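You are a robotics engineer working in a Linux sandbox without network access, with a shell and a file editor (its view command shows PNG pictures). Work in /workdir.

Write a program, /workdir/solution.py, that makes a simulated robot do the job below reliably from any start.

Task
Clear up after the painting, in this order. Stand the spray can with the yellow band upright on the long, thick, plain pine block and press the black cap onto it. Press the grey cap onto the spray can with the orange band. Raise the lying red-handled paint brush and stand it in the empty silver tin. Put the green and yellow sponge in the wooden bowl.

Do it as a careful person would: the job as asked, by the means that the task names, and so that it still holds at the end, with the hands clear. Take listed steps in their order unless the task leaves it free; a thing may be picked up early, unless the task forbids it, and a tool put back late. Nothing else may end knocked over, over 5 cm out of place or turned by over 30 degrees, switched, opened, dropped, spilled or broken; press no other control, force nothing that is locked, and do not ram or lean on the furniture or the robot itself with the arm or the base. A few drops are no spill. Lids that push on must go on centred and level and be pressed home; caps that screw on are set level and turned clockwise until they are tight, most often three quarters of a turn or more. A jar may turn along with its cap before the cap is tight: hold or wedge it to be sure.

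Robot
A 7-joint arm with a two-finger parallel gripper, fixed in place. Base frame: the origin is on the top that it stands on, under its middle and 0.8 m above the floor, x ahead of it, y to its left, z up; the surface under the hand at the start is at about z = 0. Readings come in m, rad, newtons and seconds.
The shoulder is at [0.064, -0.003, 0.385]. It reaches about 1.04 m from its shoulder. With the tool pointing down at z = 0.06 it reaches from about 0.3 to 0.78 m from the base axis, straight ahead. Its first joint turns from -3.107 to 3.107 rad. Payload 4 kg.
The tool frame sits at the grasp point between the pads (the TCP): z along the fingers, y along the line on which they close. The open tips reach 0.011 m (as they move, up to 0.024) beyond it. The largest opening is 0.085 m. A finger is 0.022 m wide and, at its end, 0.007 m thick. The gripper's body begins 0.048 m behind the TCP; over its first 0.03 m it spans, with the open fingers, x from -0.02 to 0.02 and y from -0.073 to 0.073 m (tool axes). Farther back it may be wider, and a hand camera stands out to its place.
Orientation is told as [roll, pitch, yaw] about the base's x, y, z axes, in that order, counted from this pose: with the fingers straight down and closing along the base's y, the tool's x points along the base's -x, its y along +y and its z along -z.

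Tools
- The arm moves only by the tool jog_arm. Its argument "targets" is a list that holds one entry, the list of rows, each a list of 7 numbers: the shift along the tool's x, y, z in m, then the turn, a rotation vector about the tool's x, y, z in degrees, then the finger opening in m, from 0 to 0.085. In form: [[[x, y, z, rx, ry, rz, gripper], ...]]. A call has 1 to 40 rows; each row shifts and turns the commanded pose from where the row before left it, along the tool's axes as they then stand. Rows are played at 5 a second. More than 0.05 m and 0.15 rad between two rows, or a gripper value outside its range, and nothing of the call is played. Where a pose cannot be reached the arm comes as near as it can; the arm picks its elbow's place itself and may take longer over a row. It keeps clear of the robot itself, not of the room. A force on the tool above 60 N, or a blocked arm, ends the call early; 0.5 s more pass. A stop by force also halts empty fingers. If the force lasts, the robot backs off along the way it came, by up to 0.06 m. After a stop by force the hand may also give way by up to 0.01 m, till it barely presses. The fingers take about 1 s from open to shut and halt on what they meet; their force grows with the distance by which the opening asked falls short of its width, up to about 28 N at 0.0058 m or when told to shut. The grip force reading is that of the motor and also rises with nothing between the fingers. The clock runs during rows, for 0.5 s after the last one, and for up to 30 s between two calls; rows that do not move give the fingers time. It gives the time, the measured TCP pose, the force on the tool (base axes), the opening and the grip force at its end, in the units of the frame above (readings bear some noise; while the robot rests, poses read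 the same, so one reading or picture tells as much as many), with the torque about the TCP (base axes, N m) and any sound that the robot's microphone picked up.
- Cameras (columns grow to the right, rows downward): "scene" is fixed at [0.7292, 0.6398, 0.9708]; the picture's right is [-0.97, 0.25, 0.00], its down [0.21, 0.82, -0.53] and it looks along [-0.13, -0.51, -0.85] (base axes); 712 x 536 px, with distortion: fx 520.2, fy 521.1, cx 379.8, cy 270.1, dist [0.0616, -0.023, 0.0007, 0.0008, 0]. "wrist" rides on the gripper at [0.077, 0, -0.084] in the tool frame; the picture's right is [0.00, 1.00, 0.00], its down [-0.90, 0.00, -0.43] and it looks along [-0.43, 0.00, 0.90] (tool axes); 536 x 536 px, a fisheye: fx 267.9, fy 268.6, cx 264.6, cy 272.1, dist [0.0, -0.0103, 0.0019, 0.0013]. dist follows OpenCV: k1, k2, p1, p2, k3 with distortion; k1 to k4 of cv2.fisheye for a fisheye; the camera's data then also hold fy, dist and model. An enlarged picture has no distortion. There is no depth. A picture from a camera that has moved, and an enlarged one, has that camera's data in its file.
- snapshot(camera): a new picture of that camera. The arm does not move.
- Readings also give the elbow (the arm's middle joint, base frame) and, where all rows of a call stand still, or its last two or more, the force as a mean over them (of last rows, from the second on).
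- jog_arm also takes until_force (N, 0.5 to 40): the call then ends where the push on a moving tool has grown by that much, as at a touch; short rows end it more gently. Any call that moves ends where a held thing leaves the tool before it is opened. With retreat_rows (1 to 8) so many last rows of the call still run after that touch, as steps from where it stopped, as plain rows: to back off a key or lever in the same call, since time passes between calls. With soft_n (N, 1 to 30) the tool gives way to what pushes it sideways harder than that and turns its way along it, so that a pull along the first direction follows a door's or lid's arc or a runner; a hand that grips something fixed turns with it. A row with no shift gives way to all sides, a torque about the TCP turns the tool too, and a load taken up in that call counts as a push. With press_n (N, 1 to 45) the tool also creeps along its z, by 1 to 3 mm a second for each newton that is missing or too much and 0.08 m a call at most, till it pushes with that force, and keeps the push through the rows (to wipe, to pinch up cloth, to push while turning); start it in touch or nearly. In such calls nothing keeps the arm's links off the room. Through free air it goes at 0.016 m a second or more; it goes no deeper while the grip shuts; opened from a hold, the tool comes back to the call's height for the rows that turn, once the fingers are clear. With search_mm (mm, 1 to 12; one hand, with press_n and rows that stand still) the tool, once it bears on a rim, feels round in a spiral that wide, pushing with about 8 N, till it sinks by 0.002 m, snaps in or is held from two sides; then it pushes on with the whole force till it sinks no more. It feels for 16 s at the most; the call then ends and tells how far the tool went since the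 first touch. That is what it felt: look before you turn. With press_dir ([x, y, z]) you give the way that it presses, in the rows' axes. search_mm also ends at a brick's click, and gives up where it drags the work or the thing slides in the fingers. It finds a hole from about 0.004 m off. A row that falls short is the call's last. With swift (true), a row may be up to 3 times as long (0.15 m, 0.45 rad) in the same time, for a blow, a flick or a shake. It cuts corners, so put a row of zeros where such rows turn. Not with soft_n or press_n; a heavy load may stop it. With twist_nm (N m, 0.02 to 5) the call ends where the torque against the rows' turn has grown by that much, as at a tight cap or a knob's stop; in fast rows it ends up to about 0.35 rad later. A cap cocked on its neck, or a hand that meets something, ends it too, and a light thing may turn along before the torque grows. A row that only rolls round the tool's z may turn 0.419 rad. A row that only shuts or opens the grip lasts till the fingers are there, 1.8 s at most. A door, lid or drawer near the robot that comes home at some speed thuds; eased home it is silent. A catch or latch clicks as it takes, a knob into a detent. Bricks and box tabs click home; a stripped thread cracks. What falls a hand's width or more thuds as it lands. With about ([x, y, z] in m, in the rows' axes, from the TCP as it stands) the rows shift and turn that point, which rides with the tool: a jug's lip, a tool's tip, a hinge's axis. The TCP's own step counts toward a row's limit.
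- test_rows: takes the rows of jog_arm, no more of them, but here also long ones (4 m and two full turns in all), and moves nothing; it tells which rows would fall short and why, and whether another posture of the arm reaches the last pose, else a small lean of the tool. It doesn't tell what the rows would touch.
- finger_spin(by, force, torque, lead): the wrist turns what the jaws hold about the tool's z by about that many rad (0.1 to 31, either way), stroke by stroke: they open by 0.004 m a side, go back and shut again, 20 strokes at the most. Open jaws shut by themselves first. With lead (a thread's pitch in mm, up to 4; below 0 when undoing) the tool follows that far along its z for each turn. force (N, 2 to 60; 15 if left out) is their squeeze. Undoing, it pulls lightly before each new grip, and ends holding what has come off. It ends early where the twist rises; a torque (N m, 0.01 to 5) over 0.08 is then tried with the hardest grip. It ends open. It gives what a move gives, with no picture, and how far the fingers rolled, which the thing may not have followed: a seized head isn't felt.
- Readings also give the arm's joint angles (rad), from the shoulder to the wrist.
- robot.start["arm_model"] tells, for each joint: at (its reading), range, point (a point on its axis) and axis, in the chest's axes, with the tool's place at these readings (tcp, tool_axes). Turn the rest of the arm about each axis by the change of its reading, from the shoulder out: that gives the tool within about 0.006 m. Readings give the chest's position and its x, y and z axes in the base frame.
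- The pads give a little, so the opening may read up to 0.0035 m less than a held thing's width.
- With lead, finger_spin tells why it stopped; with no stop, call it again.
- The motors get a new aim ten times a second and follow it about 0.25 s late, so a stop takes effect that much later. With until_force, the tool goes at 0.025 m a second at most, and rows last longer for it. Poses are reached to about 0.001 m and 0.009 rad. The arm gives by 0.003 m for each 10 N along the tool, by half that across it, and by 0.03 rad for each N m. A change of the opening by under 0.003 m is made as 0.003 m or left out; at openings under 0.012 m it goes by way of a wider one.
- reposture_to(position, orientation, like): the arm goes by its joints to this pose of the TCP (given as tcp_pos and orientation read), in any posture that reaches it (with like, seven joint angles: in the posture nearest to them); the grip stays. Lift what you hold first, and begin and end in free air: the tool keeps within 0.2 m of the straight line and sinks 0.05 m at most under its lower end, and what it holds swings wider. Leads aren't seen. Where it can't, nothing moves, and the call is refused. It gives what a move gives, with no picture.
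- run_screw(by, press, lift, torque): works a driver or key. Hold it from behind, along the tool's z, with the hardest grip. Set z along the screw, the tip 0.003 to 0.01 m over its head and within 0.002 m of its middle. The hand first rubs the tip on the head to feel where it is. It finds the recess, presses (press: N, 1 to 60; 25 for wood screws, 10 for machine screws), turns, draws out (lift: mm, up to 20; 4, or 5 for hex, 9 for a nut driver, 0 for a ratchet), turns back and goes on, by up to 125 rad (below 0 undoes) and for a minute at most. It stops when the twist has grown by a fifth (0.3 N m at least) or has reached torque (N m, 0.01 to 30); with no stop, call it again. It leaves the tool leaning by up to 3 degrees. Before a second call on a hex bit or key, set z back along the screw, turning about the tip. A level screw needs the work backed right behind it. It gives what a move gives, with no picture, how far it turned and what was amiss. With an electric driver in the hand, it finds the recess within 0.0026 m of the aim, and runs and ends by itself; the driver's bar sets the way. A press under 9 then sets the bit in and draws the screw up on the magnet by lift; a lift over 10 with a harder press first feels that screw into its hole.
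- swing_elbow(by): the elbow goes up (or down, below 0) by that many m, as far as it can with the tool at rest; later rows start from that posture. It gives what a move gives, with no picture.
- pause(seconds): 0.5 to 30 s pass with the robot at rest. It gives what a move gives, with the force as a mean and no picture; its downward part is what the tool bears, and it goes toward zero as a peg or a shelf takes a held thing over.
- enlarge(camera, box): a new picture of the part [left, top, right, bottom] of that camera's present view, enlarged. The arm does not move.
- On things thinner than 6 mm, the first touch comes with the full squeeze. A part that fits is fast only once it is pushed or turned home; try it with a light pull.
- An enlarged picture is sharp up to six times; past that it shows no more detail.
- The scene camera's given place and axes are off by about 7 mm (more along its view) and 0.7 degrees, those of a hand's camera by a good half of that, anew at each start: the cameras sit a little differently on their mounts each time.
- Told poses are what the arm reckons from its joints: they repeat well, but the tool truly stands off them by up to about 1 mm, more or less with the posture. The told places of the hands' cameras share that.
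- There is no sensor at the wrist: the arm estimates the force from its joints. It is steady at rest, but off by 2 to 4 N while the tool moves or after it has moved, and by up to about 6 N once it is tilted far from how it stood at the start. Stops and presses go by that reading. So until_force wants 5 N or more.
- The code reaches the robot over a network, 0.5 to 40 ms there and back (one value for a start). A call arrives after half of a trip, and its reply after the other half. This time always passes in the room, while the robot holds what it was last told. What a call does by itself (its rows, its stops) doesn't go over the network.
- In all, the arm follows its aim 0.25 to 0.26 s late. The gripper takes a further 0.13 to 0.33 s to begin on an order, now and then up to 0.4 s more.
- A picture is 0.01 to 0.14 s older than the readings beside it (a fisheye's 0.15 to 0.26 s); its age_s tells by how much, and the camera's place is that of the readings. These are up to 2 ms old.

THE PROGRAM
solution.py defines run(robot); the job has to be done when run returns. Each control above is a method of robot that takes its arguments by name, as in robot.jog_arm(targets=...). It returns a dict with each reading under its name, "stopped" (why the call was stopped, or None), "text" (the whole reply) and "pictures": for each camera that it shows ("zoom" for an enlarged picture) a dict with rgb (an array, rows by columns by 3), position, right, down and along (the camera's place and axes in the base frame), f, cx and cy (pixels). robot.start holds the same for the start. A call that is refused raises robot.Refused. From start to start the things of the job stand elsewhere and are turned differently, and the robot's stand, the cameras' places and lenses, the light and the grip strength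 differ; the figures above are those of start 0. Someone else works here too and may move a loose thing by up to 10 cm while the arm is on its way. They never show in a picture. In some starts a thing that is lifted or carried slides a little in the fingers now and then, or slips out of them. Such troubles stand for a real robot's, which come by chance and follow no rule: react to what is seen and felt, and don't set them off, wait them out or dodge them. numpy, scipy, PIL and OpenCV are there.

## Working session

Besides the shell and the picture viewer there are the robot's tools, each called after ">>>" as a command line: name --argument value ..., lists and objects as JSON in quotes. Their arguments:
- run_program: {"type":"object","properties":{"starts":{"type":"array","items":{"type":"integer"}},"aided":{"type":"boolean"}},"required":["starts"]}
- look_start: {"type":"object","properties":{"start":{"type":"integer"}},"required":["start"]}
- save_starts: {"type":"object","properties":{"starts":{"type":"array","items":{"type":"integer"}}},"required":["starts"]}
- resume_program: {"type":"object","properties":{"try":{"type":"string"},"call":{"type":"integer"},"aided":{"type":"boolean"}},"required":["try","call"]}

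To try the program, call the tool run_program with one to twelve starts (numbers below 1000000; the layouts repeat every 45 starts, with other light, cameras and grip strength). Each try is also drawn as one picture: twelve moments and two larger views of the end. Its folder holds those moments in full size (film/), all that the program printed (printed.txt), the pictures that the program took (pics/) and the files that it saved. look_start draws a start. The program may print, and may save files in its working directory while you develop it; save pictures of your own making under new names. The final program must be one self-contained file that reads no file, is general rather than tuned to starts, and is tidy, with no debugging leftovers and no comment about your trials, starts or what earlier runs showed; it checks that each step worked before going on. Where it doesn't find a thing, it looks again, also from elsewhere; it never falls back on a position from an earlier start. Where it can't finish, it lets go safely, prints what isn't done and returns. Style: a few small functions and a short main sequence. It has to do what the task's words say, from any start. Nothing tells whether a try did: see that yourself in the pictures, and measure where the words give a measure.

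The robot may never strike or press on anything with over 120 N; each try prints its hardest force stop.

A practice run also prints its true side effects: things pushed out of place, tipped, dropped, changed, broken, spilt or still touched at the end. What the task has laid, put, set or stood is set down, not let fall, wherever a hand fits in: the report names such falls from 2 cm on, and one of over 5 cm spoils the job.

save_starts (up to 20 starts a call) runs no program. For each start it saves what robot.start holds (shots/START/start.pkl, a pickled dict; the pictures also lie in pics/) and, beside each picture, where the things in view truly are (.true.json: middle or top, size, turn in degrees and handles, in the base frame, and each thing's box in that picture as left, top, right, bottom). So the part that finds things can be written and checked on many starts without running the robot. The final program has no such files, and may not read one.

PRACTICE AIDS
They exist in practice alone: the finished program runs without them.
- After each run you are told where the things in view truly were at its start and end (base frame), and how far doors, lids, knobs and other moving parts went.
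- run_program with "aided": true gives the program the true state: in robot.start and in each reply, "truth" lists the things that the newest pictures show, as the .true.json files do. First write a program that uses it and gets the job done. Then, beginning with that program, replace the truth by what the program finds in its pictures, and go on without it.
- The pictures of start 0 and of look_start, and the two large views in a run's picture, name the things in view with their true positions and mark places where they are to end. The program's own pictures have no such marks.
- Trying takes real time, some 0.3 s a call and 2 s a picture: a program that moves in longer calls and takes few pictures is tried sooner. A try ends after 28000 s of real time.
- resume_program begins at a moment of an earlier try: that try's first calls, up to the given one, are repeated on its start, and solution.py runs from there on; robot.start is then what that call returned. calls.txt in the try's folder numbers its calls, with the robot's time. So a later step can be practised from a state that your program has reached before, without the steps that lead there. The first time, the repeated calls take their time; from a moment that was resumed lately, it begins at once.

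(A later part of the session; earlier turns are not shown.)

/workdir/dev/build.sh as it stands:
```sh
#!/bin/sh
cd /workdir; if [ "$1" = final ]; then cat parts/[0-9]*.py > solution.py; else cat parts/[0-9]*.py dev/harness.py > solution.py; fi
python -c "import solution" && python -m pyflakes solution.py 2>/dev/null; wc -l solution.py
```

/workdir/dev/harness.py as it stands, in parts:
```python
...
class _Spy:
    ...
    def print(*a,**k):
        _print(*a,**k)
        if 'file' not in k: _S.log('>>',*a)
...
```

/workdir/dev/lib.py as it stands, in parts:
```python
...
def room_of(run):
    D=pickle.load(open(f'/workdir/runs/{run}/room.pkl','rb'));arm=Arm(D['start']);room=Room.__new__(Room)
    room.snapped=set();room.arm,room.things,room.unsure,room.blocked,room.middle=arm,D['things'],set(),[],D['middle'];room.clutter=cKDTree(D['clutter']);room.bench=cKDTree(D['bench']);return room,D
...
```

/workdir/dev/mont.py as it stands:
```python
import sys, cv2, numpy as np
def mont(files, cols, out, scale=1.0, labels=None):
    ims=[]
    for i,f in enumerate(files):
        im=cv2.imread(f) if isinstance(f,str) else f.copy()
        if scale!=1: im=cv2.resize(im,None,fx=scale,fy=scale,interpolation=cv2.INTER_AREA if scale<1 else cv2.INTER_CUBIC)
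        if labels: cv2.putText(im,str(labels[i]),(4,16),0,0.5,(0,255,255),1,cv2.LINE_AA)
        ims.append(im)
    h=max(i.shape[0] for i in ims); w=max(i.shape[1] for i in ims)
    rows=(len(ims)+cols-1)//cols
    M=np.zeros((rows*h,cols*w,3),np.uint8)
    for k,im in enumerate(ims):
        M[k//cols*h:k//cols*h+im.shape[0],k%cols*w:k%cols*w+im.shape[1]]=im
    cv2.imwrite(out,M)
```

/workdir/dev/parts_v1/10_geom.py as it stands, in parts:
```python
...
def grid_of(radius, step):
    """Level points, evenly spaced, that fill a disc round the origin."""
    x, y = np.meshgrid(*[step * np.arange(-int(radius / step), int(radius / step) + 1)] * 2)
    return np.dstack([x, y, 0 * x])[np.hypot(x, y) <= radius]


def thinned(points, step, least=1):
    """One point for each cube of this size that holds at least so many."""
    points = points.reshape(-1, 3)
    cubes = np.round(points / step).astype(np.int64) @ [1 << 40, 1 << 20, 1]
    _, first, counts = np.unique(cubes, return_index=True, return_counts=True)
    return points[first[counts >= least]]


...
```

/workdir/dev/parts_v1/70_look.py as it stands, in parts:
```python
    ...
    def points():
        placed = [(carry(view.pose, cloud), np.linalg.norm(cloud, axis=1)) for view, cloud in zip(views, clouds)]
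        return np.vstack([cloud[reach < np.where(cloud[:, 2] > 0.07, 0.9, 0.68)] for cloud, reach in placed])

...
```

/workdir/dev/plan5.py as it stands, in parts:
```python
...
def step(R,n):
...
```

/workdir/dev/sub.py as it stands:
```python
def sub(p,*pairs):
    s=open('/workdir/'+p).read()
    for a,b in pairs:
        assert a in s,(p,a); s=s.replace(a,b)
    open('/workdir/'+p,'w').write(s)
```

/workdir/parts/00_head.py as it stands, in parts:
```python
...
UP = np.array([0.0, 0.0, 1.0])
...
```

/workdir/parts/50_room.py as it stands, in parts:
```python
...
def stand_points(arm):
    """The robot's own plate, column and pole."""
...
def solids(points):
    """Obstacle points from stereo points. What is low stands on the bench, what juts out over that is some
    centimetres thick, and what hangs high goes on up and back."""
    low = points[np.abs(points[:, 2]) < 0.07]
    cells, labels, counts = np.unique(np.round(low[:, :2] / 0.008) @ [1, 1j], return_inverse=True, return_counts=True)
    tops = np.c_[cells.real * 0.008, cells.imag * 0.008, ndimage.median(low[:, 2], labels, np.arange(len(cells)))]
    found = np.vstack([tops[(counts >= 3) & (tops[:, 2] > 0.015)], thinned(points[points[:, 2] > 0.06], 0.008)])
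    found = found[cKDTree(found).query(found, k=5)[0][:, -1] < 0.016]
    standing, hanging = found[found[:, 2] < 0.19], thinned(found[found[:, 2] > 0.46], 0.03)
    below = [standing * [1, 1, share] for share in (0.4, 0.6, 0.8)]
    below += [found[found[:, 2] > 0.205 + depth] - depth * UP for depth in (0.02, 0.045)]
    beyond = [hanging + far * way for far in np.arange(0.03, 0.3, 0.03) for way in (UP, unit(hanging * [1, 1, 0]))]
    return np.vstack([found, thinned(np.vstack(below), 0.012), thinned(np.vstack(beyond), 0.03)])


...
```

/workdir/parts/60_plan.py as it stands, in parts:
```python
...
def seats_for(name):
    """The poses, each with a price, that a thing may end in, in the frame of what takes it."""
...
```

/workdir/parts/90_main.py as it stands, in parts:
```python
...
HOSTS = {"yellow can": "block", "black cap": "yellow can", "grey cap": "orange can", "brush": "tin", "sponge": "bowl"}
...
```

View /workdir/view/a.png

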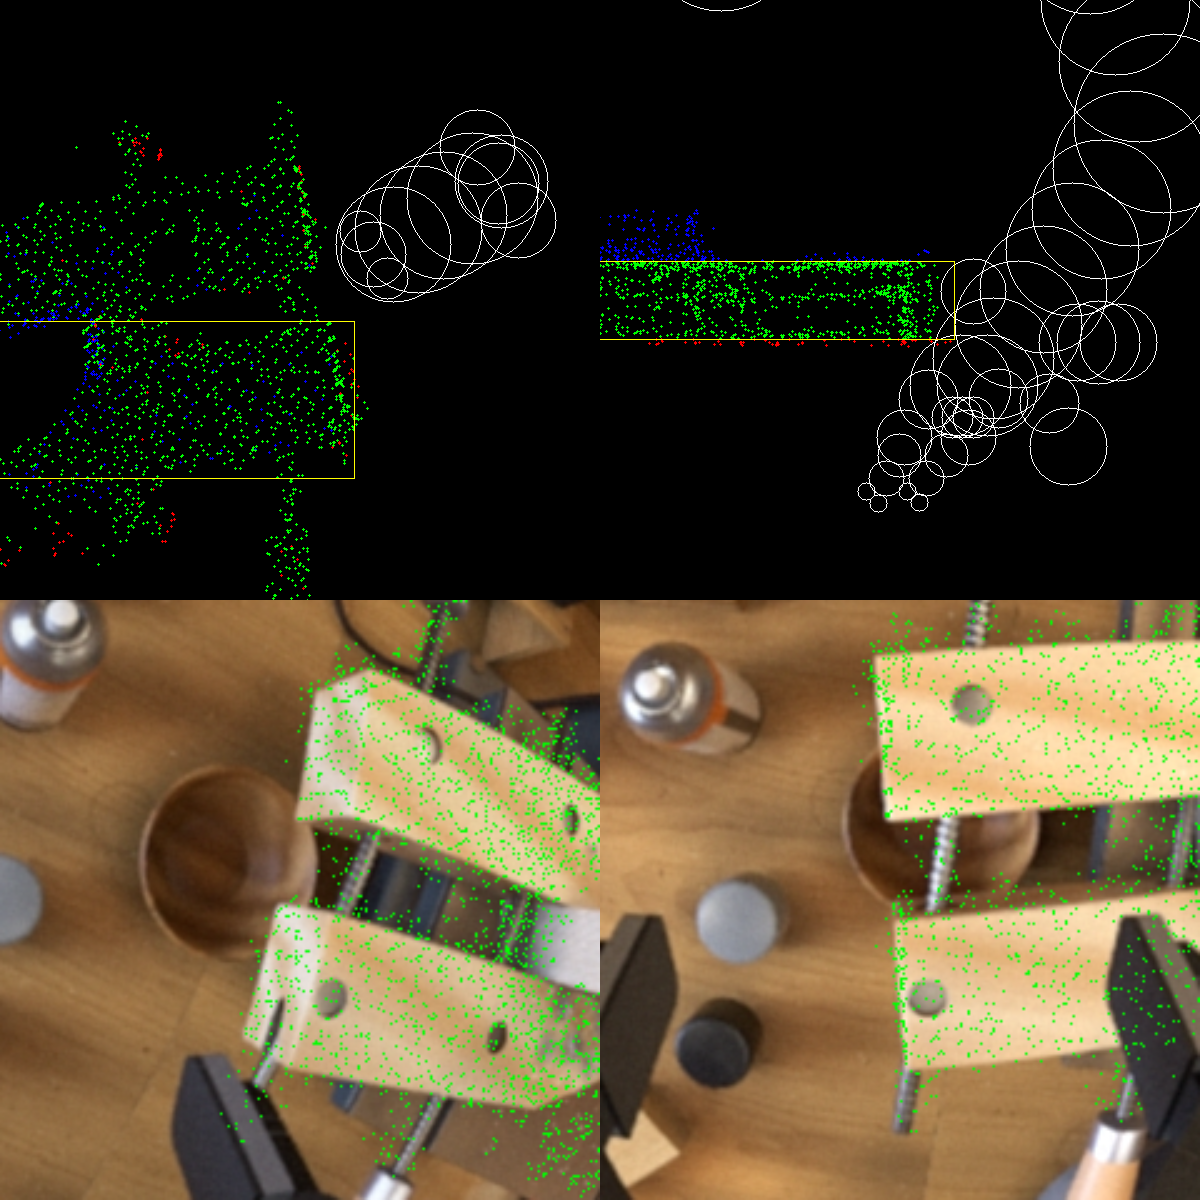

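```bash
cd /workdir/dev && python - <<'E'
from sub import sub
sub('parts/50_room.py',
("""    \"\"\"Obstacle points from stereo points. What is low stands on the bench, what juts out over that is some
    centimetres thick, and what hangs high goes on up and back.\"\"\"
""","""    \"\"\"Obstacle points from stereo points. What is low stands on the bench, what juts out over that is some
    centimetres thick and gets a wider berth, and what hangs high goes on up and back.\"\"\"
"""),
("""    below += [found[found[:, 2] > 0.205 + depth] - depth * UP for depth in (0.02, 0.045)]
""","""    jutting = np.vstack([found[found[:, 2] > 0.2 + depth] - depth * UP for depth in (0, 0.022, 0.048)])
    around = [thinned(jutting, 0.01) + shift for shift in grid_of(0.015, 0.01)]
"""),("thinned(np.vstack(below), 0.012)","thinned(np.vstack(below + around), 0.012)"))
E
cat > plan7.py <<'E'
from plan5 import *
def one(run):
    R,D=room_of(run);o=run
    for m in list(HOSTS)[:4]: R.things[m]=R.things[HOSTS[m]]@seats_for(m)[0][1]
    P=R.clutter.data[len(stand_points(R.arm)):];J=thinned(P[(P[:,2]>.2)&(P[:,2]<.5)],.01)
    R.clutter=cKDTree(np.vstack([R.clutter.data,thinned(np.vstack([J+s for s in grid_of(.015,.01)]),.012)]))
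    return run+' '+step(R,'sponge')
if __name__=='__main__':
    for o in Pool(2).imap(one,['018_start0','020_start47','020_start55','019_start61','019_start77','019_start87','019_start101']): print(o,flush=True)
E
python plan7.py; cat lay.py; python lay.py | head -50
```

```text
018_start0 g1 0.5+1.3 [3, 3, 3, 3, 7, 11] 2s T6
020_start47 draw0.05 g3 0.4+2.2 [3, 7, 7, 7, 8] 1s T9
020_start55 g3 1.0+2.4 [3, 3, 3, 3, 3, 8] 2s T6
019_start61 draw0.21 g3 0.4+2.4 [4, 4, 8, 16, 20, 16, 12, 8] 1s T21
019_start77 draw0.15 g3 1.3+2.5 [3, 3, 3, 3, 3, 3, 8] 2s T16
019_start87 draw0.21 g3 1.0+1.3 [4, 4, 4, 4, 4, 3, 7, 11, 12] 1s T23
019_start101 draw0.05 g7 1.0+1.8 [8, 16, 24, 24, 20, 8, 3, 3, 7, 8] 1s T12
from lib import *
def layout(s):
    tr=[]
    for c in ('scene','wrist'):
        T=json.load(open(f'shots/{s}/pics/000_{c}.true.json'));tr+=T if isinstance(T,list) else T.get('things',T)
    lids=[np.array(t['centre'][:2]) for t in tr if t['name']=='lid']
    try: T=truths(dict(tri=[[dict(truth=[t for t in tr if t['name']!='lid'])]],scenes=[]))
    except Exception as e: T={}
    return T,lids,tr
if __name__=='__main__':
    for s in range(45):
        T,lids,tr=layout(s);sh=np.array([.06,0]);o=[]
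        for n in ('yellow can','block','orange can','brush','tin','sponge','bowl'):
            if n not in T: o.append('   -   ');continue
            d=T[n][:2]-sh;o.append(f'{np.hypot(*d):.2f}'+(f'/{np.degrees(wrap(T[n][2]-np.arctan2(d[1],d[0]))):4.0f}' if n in('brush','sponge') else ''))
        print(s,*o,[tuple(l.round(3).tolist()) for l in lids[:1]])Traceback (most recent call last):
  File "/workdir/dev/lay.py", line 12, in <module>
    T,lids,tr=layout(s);sh=np.array([.06,0]);o=[]
              ~~~~~~^^^
  File "/workdir/dev/lay.py", line 5, in layout
    T=json.load(open(f'shots/{s}/pics/000_{c}.true.json'));tr+=T if isinstance(T,list) else T.get('things',T)
                ~~~~^^^^^^^^^^^^^^^^^^^^^^^^^^^^^^^^^^^^^
FileNotFoundError: [Errno 2] No such file or directory: 'shots/0/pics/000_scene.true.json'
```

```bash
cd /workdir && dev/build.sh
```

```text
1514 solution.py
```

>>> run_program --starts '[93,94,95,96,97,98]' --aided true

```text
start 93: the program ran to its end; ended at 540 s after 451 calls; force stops 0; side effects: none; picture: runs/021_start93/film.png
truly, at the start (base frame, m): black spray paint can middle [0.585, 0.68, 0.089], turned -65.0 degrees; pine offcut middle [0.246, 0.31, 0.019], turned 84.0 degrees; gray primer spray can middle [0.535, 0.306, 0.089], turned -168.0 degrees; paint brush middle [0.63, 0.207, 0.008], turned 28.0 degrees; brush tin middle [0.889, 0.086, 0.055], turned -179.0 degrees; sponge middle [0.8, 0.298, 0.016]; wooden candy bowl middle [0.542, -0.032, 0.031], turned 50.0 degrees
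truly, at the end (base frame, m): black spray paint can middle [0.245, 0.311, 0.127], turned 1.0 degrees; pine offcut middle [0.246, 0.31, 0.019], turned 84.0 degrees; gray primer spray can middle [0.535, 0.306, 0.089], turned -168.0 degrees; paint brush middle [0.904, 0.069, 0.106], turned 133.0 degrees; brush tin middle [0.889, 0.086, 0.055], turned -179.0 degrees; sponge middle [0.545, -0.035, 0.037]; wooden candy bowl middle [0.545, -0.034, 0.031], turned 50.0 degrees; thin twist bit middle [0.693, -0.085, 0.058], turned -135.0 degrees; thick twist bit middle [0.721, -0.056, 0.058], turned -135.0 degrees; rear clamp handle middle [0.493, -0.265, 0.24], turned to -0.0 degrees (shut -288.0, open 3600.0); medium forstner bit middle [0.75, -0.028, 0.058], turned -135.0 degrees; bit stand middle [0.707, -0.071, 0.023], turned -135.0 degrees; large forstner bit middle [0.778, 0.0, 0.058], turned -135.0 degrees; marked pine slat middle [0.693, 0.085, 0.01], turned -135.0 degrees; wooden handscrew clamp middle [0.332, -0.284, 0.236], turned -135.0 degrees; handscrew jaw middle [0.27, -0.216, 0.236], slid to -0.0 (shut -0.004, open 0.05)
truly, parts that move: front clamp handle turns from -288 (shut) to 3600 (open) degrees: -0 at the start, -0 to -0 on the way, -0 at the end; paint cupboard door turns from 0 (shut) to 110 (open) degrees: 0 at the start, 0 to 0 on the way, 0 at the end; shop light switch turns from -25 (shut) to 25 (open) degrees: 25 at the start, 25 to 25 on the way, 25 at the end; handscrew jaw slides from -4 (shut) to 50 (open) mm: -0 at the start, -0 to -0 on the way, -0 at the end; rear clamp handle turns from -288 (shut) to 3600 (open) degrees: -0 at the start, -0 to -0 on the way, -0 at the end; marking drawer slides from 0 (shut) to 360 (open) mm: 0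 at the start, 0 to 0 on the way, 0 at the end; sanding drawer slides from 0 (shut) to 360 (open) mm: 0 at the start, 0 to 0 on the way, 0 at the end
black cap: the held thing left the tool; the commanded pose is now the measured one
brush: it slipped out of the fingers
backing out: stopped in row 1: the held thing left the tool; the commanded pose is now the measured one

start 94: the program ran to its end; ended at 534 s after 435 calls; force stops 0; side effects: none; picture: runs/021_start94/film.png
truly, at the start (base frame, m): black spray paint can middle [0.621, 0.543, 0.089], turned 174.0 degrees; pine offcut middle [0.402, 0.394, 0.019], turned -118.0 degrees; gray primer spray can middle [0.44, 0.243, 0.089], turned -53.0 degrees; paint brush middle [0.59, 0.3, 0.008], turned 102.0 degrees; brush tin middle [0.966, 0.126, 0.055], turned -147.0 degrees; sponge middle [0.729, 0.439, 0.016]; wooden candy bowl middle [0.444, -0.168, 0.031], turned 127.0 degrees; lid middle [0.332, 0.092, 0.026], turned -135.0 degrees; lid middle [0.403, 0.007, 0.026], turned -135.0 degrees
truly, at the end (base frame, m): black spray paint can middle [0.404, 0.395, 0.127], turned 149.0 degrees; pine offcut middle [0.402, 0.394, 0.019], turned -118.0 degrees; gray primer spray can middle [0.441, 0.243, 0.089], turned -53.0 degrees; paint brush middle [0.988, 0.128, 0.106], turned -177.0 degrees; brush tin middle [0.965, 0.126, 0.055], turned -147.0 degrees; sponge middle [0.443, -0.17, 0.041]; wooden candy bowl middle [0.445, -0.167, 0.031], turned 127.0 degrees; rear clamp handle middle [0.493, -0.265, 0.24], turned to -0.0 degrees (shut -288.0, open 3600.0); wooden handscrew clamp middle [0.332, -0.284, 0.236], turned -135.0 degrees; thin twist bit middle [0.693, -0.085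, 0.058], turned -135.0 degrees; handscrew jaw middle [0.27, -0.216, 0.236], slid to -0.0 (shut -0.004, open 0.05); thick twist bit middle [0.721, -0.056, 0.058], turned -135.0 degrees; bit stand middle [0.707, -0.071, 0.023], turned -135.0 degrees; medium forstner bit middle [0.75, -0.028, 0.058], turned -135.0 degrees; front clamp handle middle [0.205, -0.131, 0.24], turned to -0.0 degrees (shut -288.0, open 3600.0); wood shavings middle [0.241, -0.264, 0.265], turned -116.0 degrees
truly, parts that move: paint cupboard door turns from 0 (shut) to 110 (open) degrees: 0 at the start, 0 to 0 on the way, 0 at the end; front clamp handle turns from -288 (shut) to 3600 (open) degrees: -0 at the start, -0 to -0 on the way, -0 at the end; rear clamp handle turns from -288 (shut) to 3600 (open) degrees: -0 at the start, -0 to -0 on the way, -0 at the end; handscrew jaw slides from -4 (shut) to 50 (open) mm: -0 at the start, -0 to -0 on the way, -0 at the end; shop light switch turns from -25 (shut) to 25 (open) degrees: 25 at the start, 25 to 25 on the way, 25 at the end

start 95: the program ran to its end; ended at 529 s after 358 calls; force stops 0; side effects: none; picture: runs/021_start95/film.png
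truly, at the start (base frame, m): black spray paint can middle [0.456, 0.455, 0.089], turned 162.0 degrees; pine offcut middle [0.223, 0.298, 0.019], turned -145.0 degrees; gray primer spray can middle [0.583, 0.354, 0.089], turned 116.0 degrees; paint brush middle [0.728, 0.341, 0.008], turned -42.0 degrees; brush tin middle [0.906, 0.104, 0.055], turned -143.0 degrees; sponge middle [0.764, 0.453, 0.016]; wooden candy bowl middle [0.54, -0.044, 0.031], turned -124.0 degrees; rear clamp handle middle [0.528, -0.229, 0.24], turned to -0.0 degrees (shut -288.0, open 3600.0); wooden handscrew clamp middle [0.368, -0.248, 0.236], turned -135.0 degrees; wood shavings middle [0.377, -0.267, 0.264], turned -128.0 degrees; handscrew jaw middle [0.306, -0.181, 0.236], slid to -0.0 (shut -0.004, open 0.05); wood shavings middle [0.303, -0.22, 0.265], turned -129.0 degrees; wood shavings middle [0.287, -0.205, 0.264], turned -131.0 degrees; wood shavings middle [0.276, -0.229, 0.265], turned -116.0 degrees; front clamp handle middle [0.24, -0.096, 0.24], turned to -0.0 degrees (shut -288.0, open 3600.0); wood shavings middle [0.275, -0.261, 0.265], turned -114.0 degrees
truly, at the end (base frame, m): black spray paint can middle [0.224, 0.298, 0.127], turned -116.0 degrees; pine offcut middle [0.221, 0.296, 0.019], turned -145.0 degrees; gray primer spray can middle [0.582, 0.353, 0.089], turned 116.0 degrees; paint brush middle [0.708, 0.431, 0.008], turned -58.0 degrees; brush tin middle [0.906, 0.104, 0.055], turned -143.0 degrees; sponge middle [0.767, 0.457, 0.016]; wooden candy bowl middle [0.54, -0.044, 0.031], turned -124.0 degrees; lid middle [0.582, 0.353, 0.173], turned -106.0 degrees; sanding block middle [0.863, 0.58, 0.015], turned -125.0 degrees; sanding drawer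 middle [0.414, 0.275, -0.142], slid to 0.0 (shut 0.0, open 0.36); felt polishing block middle [0.954, 0.502, 0.014], turned -120.0 degrees; lid middle [0.224, 0.298, 0.211], turned -100.0 degrees; marked pine slat middle [0.728, 0.12, 0.01], turned -135.0 degrees; wax tin lid middle [0.976, 0.382, 0.025], turned -135.0 degrees; wax tin middle [0.976, 0.382, 0.013], turned -135.0 degrees; paint cup middle [0.94, 0.262, 0.03], turned -135.0 degrees
truly, parts that move: rear clamp handle turns from -288 (shut) to 3600 (open) degrees: -0 at the start, -0 to -0 on the way, -0 at the end; handscrew jaw slides from -4 (shut) to 50 (open) mm: -0 at the start, -0 to -0 on the way, -0 at the end; front clamp handle turns from -288 (shut) to 3600 (open) degrees: -0 at the start, -0 to -0 on the way, -0 at the end; shop light switch turns from -25 (shut) to 25 (open) degrees: 25 at the start, 25 to 25 on the way, 25 at the end; paint cupboard door turns from 0 (shut) to 110 (open) degrees: 0 at the start, 0 to 0 on the way, 0 at the end; sanding drawer slides from 0 (shut) to 360 (open) mm: 0 at the start, 0 to 0 on the way, 0 at the end
yellow can: things have moved
grey cap: it slipped out of the fingers
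brush: things have moved
brush: the held thing left the tool; the commanded pose is now the measured one
brush: no way to take it
brush: no way to take it
brush: no way to take it
brush: no way to take it
brush: no way to take it
sponge: no way to take it
sponge: no way to take it
sponge: no way to take it
sponge: no way to take it
sponge: no way to take it
sponge: no way to take it
not done: brush to tin
not done: sponge to bowl

start 96: the program ran to its end; ended at 1925 s after 1202 calls; force stops 9, the hardest at 125 N; side effects: speed dial was changed; picture: runs/021_start96/film.png
truly, at the start (base frame, m): black spray paint can middle [0.673, 0.557, 0.089], turned 178.0 degrees; pine offcut middle [0.38, 0.33, 0.019], turned -120.0 degrees; gray primer spray can middle [0.522, 0.062, 0.089], turned 157.0 degrees; paint brush middle [0.643, 0.236, 0.008], turned -101.0 degrees; brush tin middle [0.99, 0.127, 0.055], turned 61.0 degrees; sponge middle [0.61, 0.4, 0.016]; wooden candy bowl middle [0.395, -0.172, 0.031], turned 44.0 degrees; shop light switch middle [0.433, -0.247, 0.58], turned to 25.0 degrees (shut -25.0, open 25.0); rear clamp handle middle [0.458, -0.3, 0.24], turned to -0.0 degrees (shut -288.0, open 3600.0); front clamp handle middle [0.169, -0.166, 0.24], turned to -0.0 degrees (shut -288.0, open 3600.0); lid middle [0.368, -0.028, 0.026], turned -135.0 degrees; handscrew jaw middle [0.235, -0.252, 0.236], slid to -0.0 (shut -0.004, open 0.05); wooden handscrew clamp middle [0.297, -0.319, 0.236], turned -135.0 degrees; lid middle [0.297, 0.057, 0.026], turned -135.0 degrees; wood shavings middle [0.216, -0.275, 0.264], turned -131.0 degrees; wood shavings middle [0.232, -0.291, 0.265], turned -129.0 degrees
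truly, at the end (base frame, m): black spray paint can middle [0.378, 0.329, 0.127], turned -135.0 degrees; pine offcut middle [0.38, 0.33, 0.019], turned -120.0 degrees; gray primer spray can middle [0.521, 0.061, 0.089], turned 157.0 degrees; paint brush middle [0.967, 0.132, 0.106], turned -12.0 degrees; brush tin middle [0.99, 0.127, 0.055], turned 60.0 degrees; sponge middle [0.394, -0.174, 0.041]; wooden candy bowl middle [0.396, -0.171, 0.031], turned 44.0 degrees; rear clamp handle middle [0.458, -0.3, 0.24], turned to -0.0 degrees (shut -288.0, open 3600.0); lid middle [0.521, 0.061, 0.173], turned -117.0 degrees; wooden handscrew clamp middle [0.297, -0.319, 0.236], turned -135.0 degrees; thin twist bit middle [0.658, -0.12, 0.058], turned -135.0 degrees; handscrew jaw middle [0.235, -0.252, 0.236], slid to -0.0 (shut -0.004, open 0.05); thick twist bit middle [0.686, -0.092, 0.058], turned -135.0 degrees; bit stand middle [0.672, -0.106, 0.023], turned -135.0 degrees; medium forstner bit middle [0.714, -0.064, 0.058], turned -135.0 degrees; front clamp handle middle [0.169, -0.166, 0.24], turned to -0.0 degrees (shut -288.0, open 3600.0)
truly, parts that move: shop light switch turns from -25 (shut) to 25 (open) degrees: 25 at the start, 25 to 25 on the way, 25 at the end; rear clamp handle turns from -288 (shut) to 3600 (open) degrees: -0 at the start, -0 to -0 on the way, -0 at the end; front clamp handle turns from -288 (shut) to 3600 (open) degrees: -0 at the start, -0 to -0 on the way, -0 at the end; handscrew jaw slides from -4 (shut) to 50 (open) mm: -0 at the start, -0 to -0 on the way, -0 at the end; paint cupboard door turns from 0 (shut) to 110 (open) degrees: 0 at the start, 0 to 0 on the way, 0 at the end; marking drawer slides from 0 (shut) to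 360 (open) mm: 0 at the start, 0 to 0 on the way, 0 at the end; clamp drawer slides from 0 (shut) to 360 (open) mm: 0 at the start, 0 to 0 on the way, 0 at the end
und: the arm was blocked (forearm on something outside); the commanded pose is now the measured one
looking round: the force on the tool passed its limit at 125 N (the readings are from after the stop); the commanded pose is now the measured one
looking round: the arm was blocked (hand on something outside); the commanded pose is now the measured one
looking round: the arm was blocked (hand on something outside); the commanded pose is now the measured one
brush: the fingers missed it
looking round: the arm was blocked; the commanded pose is now the measured one
looking round: the arm was blocked (forearm on something outside); the commanded pose is now the measured one
brush: the fingers missed it
brush: the fingers missed it
looking round: the arm was blocked (forearm on something outside); the commanded pose is now the measured one
looking round: the arm was blocked (hand on something outside); the commanded pose is now the measured one
looking round: stopped in row 3: the arm was blocked; the commanded pose is now the measured one
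looking round: the arm was blocked (hand on something outside); the commanded pose is now the measured one
looking round: the force on the tool passed its limit at 74 N (the readings are from after the stop); the commanded pose is now the measured one
looking round: the force on the tool passed its limit at 85 N (the readings are from after the stop); the commanded pose is now the measured one
looking round: the force on the tool passed its limit at 74 N (the readings are from after the stop); the commanded pose is now the measured one
looking round: the force on the tool passed its limit at 70 N (the readings are from after the stop); the commanded pose is now the measured one
looking round: the force on the tool passed its limit at 87 N (the readings are from after the stop); the commanded pose is now the measured one
brush: the fingers missed it
looking round: the arm was blocked (forearm on something outside); the commanded pose is now the measured one
looking round: the arm was blocked (forearm on something outside); the commanded pose is now the measured one
brush: the fingers missed it
looking round: the arm was blocked; the commanded pose is now the measured one
looking round: the arm was blocked (forearm on something outside); the commanded pose is now the measured one
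brush: the fingers missed it
sponge: no clear way for the arm
sponge: no clear way for the arm
sponge: no clear way for the arm
not done: brush to tin

start 97: the program ran to its end; ended at 500 s after 405 calls; force stops 0; side effects: none; picture: runs/021_start97/film.png
truly, at the start (base frame, m): black spray paint can middle [0.48, 0.448, 0.089], turned -70.0 degrees; pine offcut middle [0.2, 0.179, 0.019], turned -156.0 degrees; gray primer spray can middle [0.55, 0.142, 0.089], turned -170.0 degrees; paint brush middle [0.63, 0.323, 0.008], turned -52.0 degrees; brush tin middle [1.01, -0.014, 0.055], turned -31.0 degrees; sponge middle [0.742, 0.438, 0.016]; wooden candy bowl middle [0.491, -0.218, 0.031], turned 26.0 degrees; lid middle [0.332, 0.092, 0.026], turned -135.0 degrees; lid middle [0.403, 0.007, 0.026], turned -135.0 degrees; marked pine slat middle [0.693, 0.085, 0.01], turned -135.0 degrees; large forstner bit middle [0.778, 0.0, 0.058], turned -135.0 degrees; medium forstner bit middle [0.75, -0.028, 0.058], turned -135.0 degrees
truly, at the end (base frame, m): black spray paint can middle [0.206, 0.182, 0.127], turned 28.0 degrees; pine offcut middle [0.2, 0.179, 0.019], turned -156.0 degrees; gray primer spray can middle [0.55, 0.142, 0.089], turned -170.0 degrees; paint brush middle [1.009, -0.012, 0.114], turned 0.0 degrees; brush tin middle [1.01, -0.014, 0.055], turned -31.0 degrees; sponge middle [0.493, -0.216, 0.037]; wooden candy bowl middle [0.492, -0.216, 0.031], turned 26.0 degrees; rear clamp handle middle [0.493, -0.265, 0.24], turned to -0.0 degrees (shut -288.0, open 3600.0); thin twist bit middle [0.693, -0.085, 0.058], turned -135.0 degrees; wooden handscrew clamp middle [0.332, -0.284, 0.236], turned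 -135.0 degrees; thick twist bit middle [0.721, -0.056, 0.058], turned -135.0 degrees; bit stand middle [0.707, -0.071, 0.023], turned -135.0 degrees; medium forstner bit middle [0.75, -0.028, 0.058], turned -135.0 degrees; lid middle [0.55, 0.142, 0.173], turned -120.0 degrees; handscrew jaw middle [0.27, -0.216, 0.236], slid to -0.0 (shut -0.004, open 0.05); large forstner bit middle [0.778, 0.0, 0.058], turned -135.0 degrees
truly, parts that move: paint cupboard door turns from 0 (shut) to 110 (open) degrees: 0 at the start, 0 to 0 on the way, 0 at the end; front clamp handle turns from -288 (shut) to 3600 (open) degrees: -0 at the start, -0 to -0 on the way, -0 at the end; rear clamp handle turns from -288 (shut) to 3600 (open) degrees: -0 at the start, -0 to -0 on the way, -0 at the end; handscrew jaw slides from -4 (shut) to 50 (open) mm: -0 at the start, -0 to -0 on the way, -0 at the end; shop light switch turns from -25 (shut) to 25 (open) degrees: 25 at the start, 25 to 25 on the way, 25 at the end

start 98: the program ran to its end; ended at 497 s after 398 calls; force stops 0; side effects: none; picture: runs/021_start98/film.png
truly, at the start (base frame, m): black spray paint can middle [0.57, 0.499, 0.089], turned 99.0 degrees; pine offcut middle [0.325, 0.371, 0.019], turned 175.0 degrees; gray primer spray can middle [0.512, 0.184, 0.089], turned 117.0 degrees; paint brush middle [0.624, 0.298, 0.008], turned 164.0 degrees; brush tin middle [0.913, 0.086, 0.055], turned 105.0 degrees; sponge middle [0.75, 0.398, 0.016]; wooden candy bowl middle [0.492, -0.131, 0.031], turned -120.0 degrees; rear clamp handle middle [0.528, -0.229, 0.24], turned to -0.0 degrees (shut -288.0, open 3600.0); wooden handscrew clamp middle [0.368, -0.248, 0.236], turned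 -135.0 degrees; lid middle [0.438, 0.043, 0.026], turned -135.0 degrees; handscrew jaw middle [0.306, -0.181, 0.236], slid to -0.0 (shut -0.004, open 0.05); thin twist bit middle [0.728, -0.049, 0.058], turned -135.0 degrees; front clamp handle middle [0.24, -0.096, 0.24], turned to -0.0 degrees (shut -288.0, open 3600.0); thick twist bit middle [0.757, -0.021, 0.058], turned -135.0 degrees; wood shavings middle [0.303, -0.22, 0.265], turned -129.0 degrees; wood shavings middle [0.287, -0.205, 0.264], turned -131.0 degrees
truly, at the end (base frame, m): black spray paint can middle [0.329, 0.371, 0.127], turned 153.0 degrees; pine offcut middle [0.325, 0.371, 0.019], turned 175.0 degrees; gray primer spray can middle [0.512, 0.184, 0.089], turned 118.0 degrees; paint brush middle [0.89, 0.086, 0.106], turned -1.0 degrees; brush tin middle [0.913, 0.086, 0.055], turned 105.0 degrees; sponge middle [0.491, -0.134, 0.039]; wooden candy bowl middle [0.492, -0.132, 0.031], turned -120.0 degrees; rear clamp handle middle [0.528, -0.229, 0.24], turned to -0.0 degrees (shut -288.0, open 3600.0); thin twist bit middle [0.728, -0.049, 0.058], turned -135.0 degrees; wooden handscrew clamp middle [0.368, -0.248, 0.236], turned -135.0 degrees; lid middle [0.512, 0.184, 0.173], turned -119.0 degrees; thick twist bit middle [0.757, -0.021, 0.058], turned -135.0 degrees; bit stand middle [0.742, -0.035, 0.023], turned -135.0 degrees; handscrew jaw middle [0.306, -0.181, 0.236], slid to -0.0 (shut -0.004, open 0.05); medium forstner bit middle [0.785, 0.007, 0.058], turned -135.0 degrees; wood shavings middle [0.303, -0.22, 0.265], turned -129.0 degrees
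truly, parts that move: rear clamp handle turns from -288 (shut) to 3600 (open) degrees: -0 at the start, -0 to -0 on the way, -0 at the end; handscrew jaw slides from -4 (shut) to 50 (open) mm: -0 at the start, -0 to -0 on the way, -0 at the end; front clamp handle turns from -288 (shut) to 3600 (open) degrees: -0 at the start, -0 to -0 on the way, -0 at the end; shop light switch turns from -25 (shut) to 25 (open) degrees: 25 at the start, 25 to 25 on the way, 25 at the end; paint cupboard door turns from 0 (shut) to 110 (open) degrees: 0 at the start, 0 to 0 on the way, 0 at the end; sanding drawer slides from 0 (shut) to 360 (open) mm: 0 at the start, 0 to 0 on the way, 0 at the end; marking drawer slides from 0 (shut) to 360 (open) mm: 0 at the start, 0 to 0 on the way, 0 at the end
```

```bash
cd /workdir; cut -c1-230 runs/021_start96/log.txt | awk '/TAKE brush/{f=1} f' | head -60 | sed 's/; the commanded pose.*HEARD/ /'
```

```text
[283 333s p92] TAKE brush grip [1] 0.32 [0.43 1.23 0.   0.98 0.   0.93 0.95] [0.   0.   0.12]
[289 341s p94]   thing brush 0.66/0.66/0.58 shown 1.0/0.8 err [ 0.3 -1.5 -0.5]
[293 344s p96]   thing brush 0.64/0.63/0.56 shown 1.0/0.7 err [ 0.2 -1.1 -0.5]
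[297 348s p98]   thing brush 0.60/0.59/0.52 shown 1.0/0.7 err [ 0.2 -2.  -0.5]
[301 351s p100]   thing brush 0.58/0.59/0.48 shown 0.7/0.7 err [ 0.3 -0.3 -0.5]
[303 354s p100] jog_arm STOP stopped in row 5: the held thing left the tool  None [-0.2  0.3 -3.3] [0.6505 0.2684 0.0605] 0.0
[303 354s p100] >> brush: stopped in row 5: the held thing left the tool; the commanded pose is now the measured one
[303 354s p100] RECOVER [0.65  0.268 0.06 ]
[304 356s p100] LOST brush [0.65  0.268 0.06 ]
[305 360s p100] find_again brush
[312 365s p104] found brush 0.70/0.69/0.62 shown 0.9/1.0 err [ 0.3 -0.7 -0.5] [0. 0. 1.]
[312 365s p104] TAKE brush grip [1] 0.32 [0.42 1.24 0.   0.96 0.   0.94 0.95] [0.   0.   0.12]
[318 374s p106]   thing brush 0.67/0.68/0.57 shown 1.0/0.8 err [ 0.8 -1.6 -0.5]
[322 377s p108]   thing brush 0.64/0.64/0.54 shown 1.0/0.7 err [ 0.8 -1.7 -0.5]
[326 381s p110]   thing brush 0.59/0.60/0.49 shown 1.0/0.7 err [ 0.9 -2.2 -0.5]
[330 384s p112]   thing brush 0.55/0.56/0.44 shown 0.7/0.6 err [ 1.4  1.1 -0.5]
[334 386s p114]   thing brush 0.56/0.57/0.46 shown 0.7/0.7 err [ 1.1 -0.2 -0.5]
[339 391s p116]   load brush 0.53/0.46/0.50 shown 0.5/0.7 err [0.6 1.4 0.3] slid [-0.  0.] -0.04 0.0243 38.4
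[339 391s p116] BRING brush tin 1.09 [0.973 0.13  0.148]
[347 401s p118]   load brush 0.47/0.41/0.43 shown 0.5/0.4 err [-0.   0.5  1.4] slid [-0.  0.] -0.04 0.0243 38.5
[347 401s p118]   thing tin 0.57/0.55/0.53 shown 1.0/1.0 err [-0.1 -1.6  0. ]
[353 406s p120]   load brush 0.37/0.38/0.28 shown 0.5/0.6 err [-1.3 -0.6  1.6] slid [-0.  0.] -0.04 0.0243 38.6
[353 406s p120]   thing tin 0.53/0.07/0.53 shown 0.0/1.0 err [-0.1 -1.6  0. ]
[355 409s p120] PUT brush tin 1.09 [ 0.33  1.65  0.    0.67 -0.75 -0.95  0.53] [-0.06  0.02  0.19]
[359 411s p122]   load brush 0.42/0.34/0.41 shown 0.5/0.7 err [-0.9 -0.8  0.4] slid [-2. -0.] -0.02 0.0243 39.1
[359 411s p122]   thing tin 0.47/0.07/0.47 shown 0.0/0.9 err [-0.1 -1.6  0. ]
[363 415s p124]   load brush 0.39/0.34/0.36 shown 0.5/0.7 err [-1.3 -0.4  0.1] slid [-2. -0.] -0.02 0.0243 39.0
[363 415s p124]   thing tin 0.43/0.07/0.43 shown 0.0/0.8 err [-0.1 -1.6  0. ]
[367 420s p126]   load brush 0.34/0.33/0.30 shown 0.5/0.7 err [-1.  -0.3 -0.2] slid [-2. -0.] -0.02 0.0243 38.9
[367 420s p126]   thing tin 0.32/0.07/0.33 shown 0.0/0.6 err [-0.1 -1.6  0. ]
[368 429s p126] let go [0.9729 0.1306 0.1507] [-0.4  3.5  3.9] 0.0243 [0.9979 0.1239 0.1145]
[373 439s p126] find_again brush
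[402 484s p136] skipped station [0.74 0.05 0.3 ]
[421 505s p142] found brush 0.35/0.17/0.36 shown 0.1/1.0 err [-1168.   -163.9   -98.5] [0. 0. 1.]
[421 505s p142] TAKE brush grip [3] 0.26 [-2.93  0.91  0.    2.15  0.17  0.28  0.07] [0.   0.   0.12]
[423 518s p142] REFUSED reposture_to [-0.51 -0.22 -0.24  2.16  0.05  1.58 -0.3 ] it found no way there; nothing moved
[424 520s p142] REFUSED reposture_to [-0.83 -0.14 -0.05  2.21  0.08  1.46 -0.39] it found no way there; nothing moved
[434 536s p144]   thing brush 0.26/0.14/0.36 shown 1.0/1.0 err [-1168.   -163.9   -98.5]
[438 540s p146]   thing brush 0.28/0.17/0.36 shown 1.0/1.0 err [-1168.   -163.9   -98.5]
[442 544s p148]   thing brush 0.27/0.15/0.36 shown 1.0/1.0 err [-1168.   -163.9   -98.5]
[446 548s p150]   thing brush 0.24/0.09/0.36 shown 1.0/1.0 err [-1168.   -163.9   -98.5]
[448 553s p150] >> brush: the fingers missed it
[448 553s p150] RECOVER [-0.235 -0.048  0.027]
[453 560s p150] find_again brush
[469 583s p156] reposture_to STOP the arm was blocked (forearm on something outside)  None [-1.7  2.4 -2.2] [-0.1564 -0.206   0.1039] 0.0552
[469 583s p156] >> looking round: the arm was blocked (forearm on something outside); the commanded pose is now the measured one
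[470 584s p156] reposture_to STOP the arm was blocked (forearm on something outside)  None [ 0.7  1.2 -1. ] [-0.1511 -0.2049  0.1057] 0.0552
[470 584s p156] >> looking round: the arm was blocked (forearm on something outside); the commanded pose is now the measured one
[470 584s p156] skipped station [0.41 0.2  0.5 ]
[473 607s p156] REFUSED reposture_to [-0.73 -0.22  0.12  2.25  0.44  1.43 -1.82] it found no way there; nothing moved
[486 628s p159] skipped station [0.74 0.05 0.3 ]
[505 650s p165] found brush 0.34/0.11/0.36 shown 0.1/1.0 err [-1165.3  -162.9   -98.5] [0. 0. 1.]
[505 650s p165] TAKE brush grip [3] 0.26 [-2.93  0.91  0.    2.16  0.17  0.27  0.07] [0.   0.   0.12]
[518 677s p167]   thing brush 0.28/0.17/0.36 shown 1.0/1.0 err [-1165.3  -162.9   -98.5]
[522 681s p169]   thing brush 0.28/0.17/0.35 shown 1.0/1.0 err [-1165.3  -162.9   -98.5]
[526 686s p171]   thing brush 0.27/0.16/0.36 shown 1.0/1.0 err [-1165.3  -162.9   -98.5]
[530 690s p173]   thing brush 0.26/0.15/0.35 shown 1.0/1.0 err [-1165.3  -162.9   -98.5]
[532 695s p173] >> brush: the fingers missed it
[532 695s p173] RECOVER [-0.232 -0.047  0.028]
[537 702s p173] find_again brush
```

```bash
cd /workdir && cut -c1-200 runs/021_start95/log.txt | awk '/TAKE brush/{f=1} f' | head -40 | sed 's/; the commanded pose.*HEARD/ /'
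```

```text
[269 320s p88] TAKE brush grip [2] 1.12 [ 0.6   1.48  0.    0.38  0.21  1.24 -1.39] [0.   0.   0.12]
[277 331s p90]   thing brush 0.65/0.59/0.63 shown 1.0/1.0 err [-0.5 -0.1 -0.5]
[281 334s p92]   thing brush 0.64/0.59/0.61 shown 1.0/1.0 err [-0.8 -0.2 -0.5]
[285 338s p94]   thing brush 0.65/0.60/0.61 shown 0.9/1.0 err [-0.6 -0.3 -0.5]
[285 338s p94] >> brush: things have moved
[285 338s p94] RECOVER [0.699 0.366 0.067]
[288 343s p94] TAKE brush grip [12] 2.04 [ 0.94  1.6   0.    0.41  0.82  1.34 -1.96] [-0.05  0.04  0.11]
[295 351s p96]   thing brush 0.68/0.68/0.07 shown 1.0/0.0 err [-1.  -0.2 -0.5]
[299 355s p98]   thing brush 0.63/0.64/0.12 shown 1.0/0.0 err [-0.8 -1.1 -0.5]
[303 359s p100]   thing brush 0.63/0.64/0.20 shown 0.9/0.0 err [-1.1 -0.5 -0.5]
[307 362s p102]   thing brush 0.64/0.64/0.07 shown 0.9/0.0 err [-0.9 -0.9 -0.5]
[312 367s p104]   load brush 0.57/0.57/0.07 shown 0.8/0.0 err [-1.1 -0.6 -0.2] slid [-0. -0.] -0.0 0.0228 38.1
[312 367s p104] BRING brush tin 1.43 [0.889 0.113 0.156]
[313 372s p104] reposture_to STOP the held thing left the tool  None [ 1.4  0.5 -3.5] [0.7139 0.4441 0.1832] 0.0
[313 372s p104] >> brush: the held thing left the tool; the commanded pose is now the measured one
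[313 372s p104] RECOVER [0.714 0.444 0.183]
[314 373s p104] LOST brush [0.717 0.45  0.205]
[315 377s p104] find_again brush
[319 380s p106] found brush 0.65/0.65/0.58 shown 1.0/1.0 err [ 0.2 -0.8 -0.5] [0. 0. 1.]
[319 380s p106] >> brush: no way to take it
[319 380s p106] RECOVER [0.574 0.518 0.255]
[320 383s p106] find_again brush
[324 386s p108] found brush 0.67/0.65/0.59 shown 1.0/0.6 err [-0.4 -0.8 -0.5] [0. 0. 1.]
[324 386s p108] >> brush: no way to take it
[324 386s p108] RECOVER [0.571 0.485 0.131]
[325 389s p108] find_again brush
[328 390s p110] found brush 0.66/0.63/0.59 shown 1.0/0.6 err [-0.4 -0.7 -0.5] [0. 0. 1.]
[328 390s p110] >> brush: no way to take it
[328 390s p110] RECOVER [0.571 0.485 0.131]
[329 392s p110] find_again brush
[332 393s p112] found brush 0.66/0.64/0.59 shown 1.0/0.6 err [-0.2 -1.1 -0.5] [0. 0. 1.]
[332 393s p112] >> brush: no way to take it
[332 393s p112] RECOVER [0.571 0.485 0.131]
[333 396s p112] find_again brush
[336 397s p114] found brush 0.66/0.63/0.59 shown 1.0/0.6 err [-0.2 -1.1 -0.5] [0. 0. 1.]
[336 397s p114] >> brush: no way to take it
[336 397s p114] RECOVER [0.571 0.485 0.131]
[337 400s p114] >> sponge: no way to take it
[337 400s p114] RECOVER [0.571 0.485 0.131]
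[338 419s p114] find_again sponge
```

View /workdir/runs/021_start95/film.png

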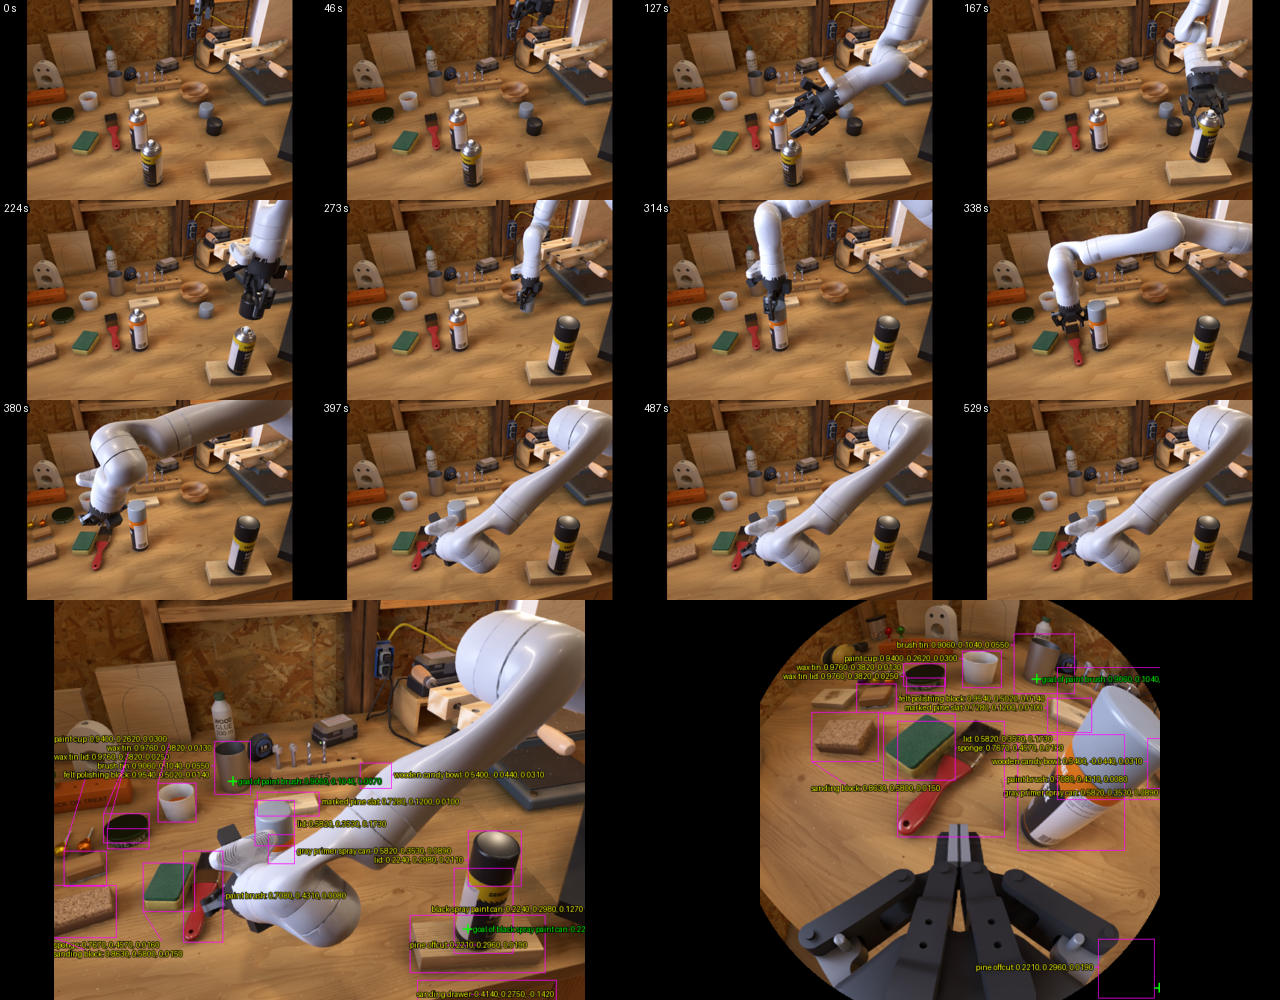

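```bash
cd /workdir/dev && ls ../runs/021_start96/pics | grep png | head -20 | tr '\n' ' '; sed -n 366,395p ../runs/021_start96/calls.txt | tr '\n' ';'; grep -h 'found\|find_again' ../runs/02[01]*/log.txt | grep -v start96 | awk '/find_again/{t=$1;n=$NF} /found/{print $5,$6,t,$1}' | sort | awk '{printf "%s; ", $0}' | cut -c1-3000; tail -12 lib.py
```

```text
000_scene.png 000_wrist.png 009_wrist.png 013_wrist.png 016_wrist.png 023_wrist.png 026_wrist.png 030_wrist.png 036_wrist.png 039_wrist.png 043_wrist.png 046_wrist.png 050_wrist.png 053_wrist.png 058_wrist.png 062_wrist.png 065_wrist.png 069_wrist.png 072_wrist.png 075_wrist.png 366 419.8 s snapshot;367 419.8 s snapshot;368 429.1 s jog_arm;369 431.2 s jog_arm;370 433.4 s jog_arm;371 435.7 s jog_arm;372 437.4 s jog_arm;373 439.1 s jog_arm;374 440.1 s pause;375 440.2 s snapshot;376 440.2 s snapshot;377 443.8 s reposture_to;378 444.8 s pause;379 444.8 s snapshot;380 444.9 s snapshot;381 450.1 s reposture_to;382 452.7 s reposture_to;383 453.7 s pause;384 453.7 s snapshot;385 453.7 s snapshot;386 460.2 s reposture_to;387 462.8 s reposture_to;388 465.4 s reposture_to;389 466.4 s pause;390 466.4 s snapshot;391 469.1 s reposture_to;392 471.7 s reposture_to;393 474.3 s reposture_to;394 475.3 s pause;395 475.3 s snapshot;black cap [179 [182; black cap [197 [200; black cap [198 [201; black cap [199 [202; black cap [203 [206; black cap [205 [208; black cap [219 [222; black cap [222 [225; black cap [232 [235; brush 0.34/0.11/0.35 [714 [762; brush 0.34/0.11/0.36 [453 [505; brush 0.35/0.08/0.35 [537 [594; brush 0.35/0.14/0.36 [1040 [1091; brush 0.35/0.14/0.36 [626 [683; brush 0.35/0.15/0.36 [792 [847; brush 0.35/0.15/0.36 [880 [919; brush 0.35/0.15/0.36 [950 [1009; brush 0.35/0.17/0.36 [373 [421; brush 0.41/0.41/0.07 [318 [338; brush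 0.49/0.31/0.61 [369 [376; brush 0.49/0.48/0.45 [351 [364; brush 0.51/0.41/0.56 [328 [335; brush 0.52/0.48/0.49 [322 [325; brush 0.60/0.69/0.43 [328 [331; brush 0.64/0.62/0.57 [385 [388; brush 0.65/0.65/0.58 [315 [319; brush 0.66/0.63/0.59 [325 [328; brush 0.66/0.63/0.59 [333 [336; brush 0.66/0.64/0.59 [329 [332; brush 0.67/0.65/0.59 [320 [324; brush 0.70/0.69/0.62 [305 [312; brush 0.73/0.70/0.67 [295 [298; grey cap [257 [260; grey cap [258 [261; grey cap [259 [262; grey cap [263 [266; grey cap [266 [269; grey cap [280 [283; grey cap [289 [292; grey cap [295 [298; reposture_to [-0.51 [373 [423; reposture_to [-0.73 [453 [473; reposture_to [-0.83 [373 [424; reposture_to [-0.88 [1040 [1128; reposture_to [-1.09 [880 [904; reposture_to [-1.15 [792 [851; reposture_to [-1.16 [792 [850; reposture_to [-1.38 [537 [561; reposture_to [-1.47 [1040 [1127; reposture_to [-1.69 [1040 [1126; sponge 0.47/0.48/0.11 [1189 [1192; sponge 0.51/0.45/0.50 [512 [532; sponge 0.51/0.49/0.47 [442 [463; sponge 0.53/0.56/0.17 [402 [405; sponge 0.54/0.54/0.46 [432 [435; sponge 0.54/0.54/0.49 [395 [398; sponge 0.58/0.58/0.51 [346 [349; sponge 0.58/0.58/0.52 [350 [353; sponge 0.59/0.59/0.51 [338 [341; sponge 0.59/0.59/0.52 [342 [345; sponge 0.59/0.59/0.52 [354 [357; sponge 0.60/0.71/0.42 [448 [451; sponge 0.62/0.63/0.53 [435 [438; sponge 0.66/0.65/0.59 [383 [386; sponge 0.67/0.66/0.60 [370 [373; sponge 0.68/0.66/0.62 [344 [351; yellow can [134 [137; yellow can [135 [138; yellow can [135 [138; yellow can [141 [144; yellow can [145 [148; yellow can [147 [150; yellow can [153 [156; yellow can [154 [157; 
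def picviews(run,idx,opening=OPEN):
    """views from the pics folder (wrist pose gives the posture)"""
    room,D=room_of(run);cams={k:Camera(*v) for k,v in D['cams'].items()};arm=room.arm
    F={int(os.path.basename(f).split('_')[0]):f for f in glob.glob(f'/workdir/runs/{run}/pics/*.png')};out=[];balls=np.zeros((0,4))
    for i in idx:
        p=loadpic(F[i]);cam='wrist' if 'wrist' in F[i] else 'scene'
        if cam=='wrist':
            told=frame(p['position'],turn_of(np.c_[p['right'],p['down'],p['along']]))
            tool=told@np.linalg.inv(frame((0.077,0,-0.084),turn_of(np.c_[[0,1,0],[-0.9026,0,-0.4305],[-0.4305,0,0.9026]])))
            q=arm.postures(tool);hb=hand_balls(opening);balls=arm.balls(q[0],hb) if q else np.c_[carry(tool,hb[:,:3]),hb[:,3]]
        out.append(View(p,cams[cam],balls))
    return out
```

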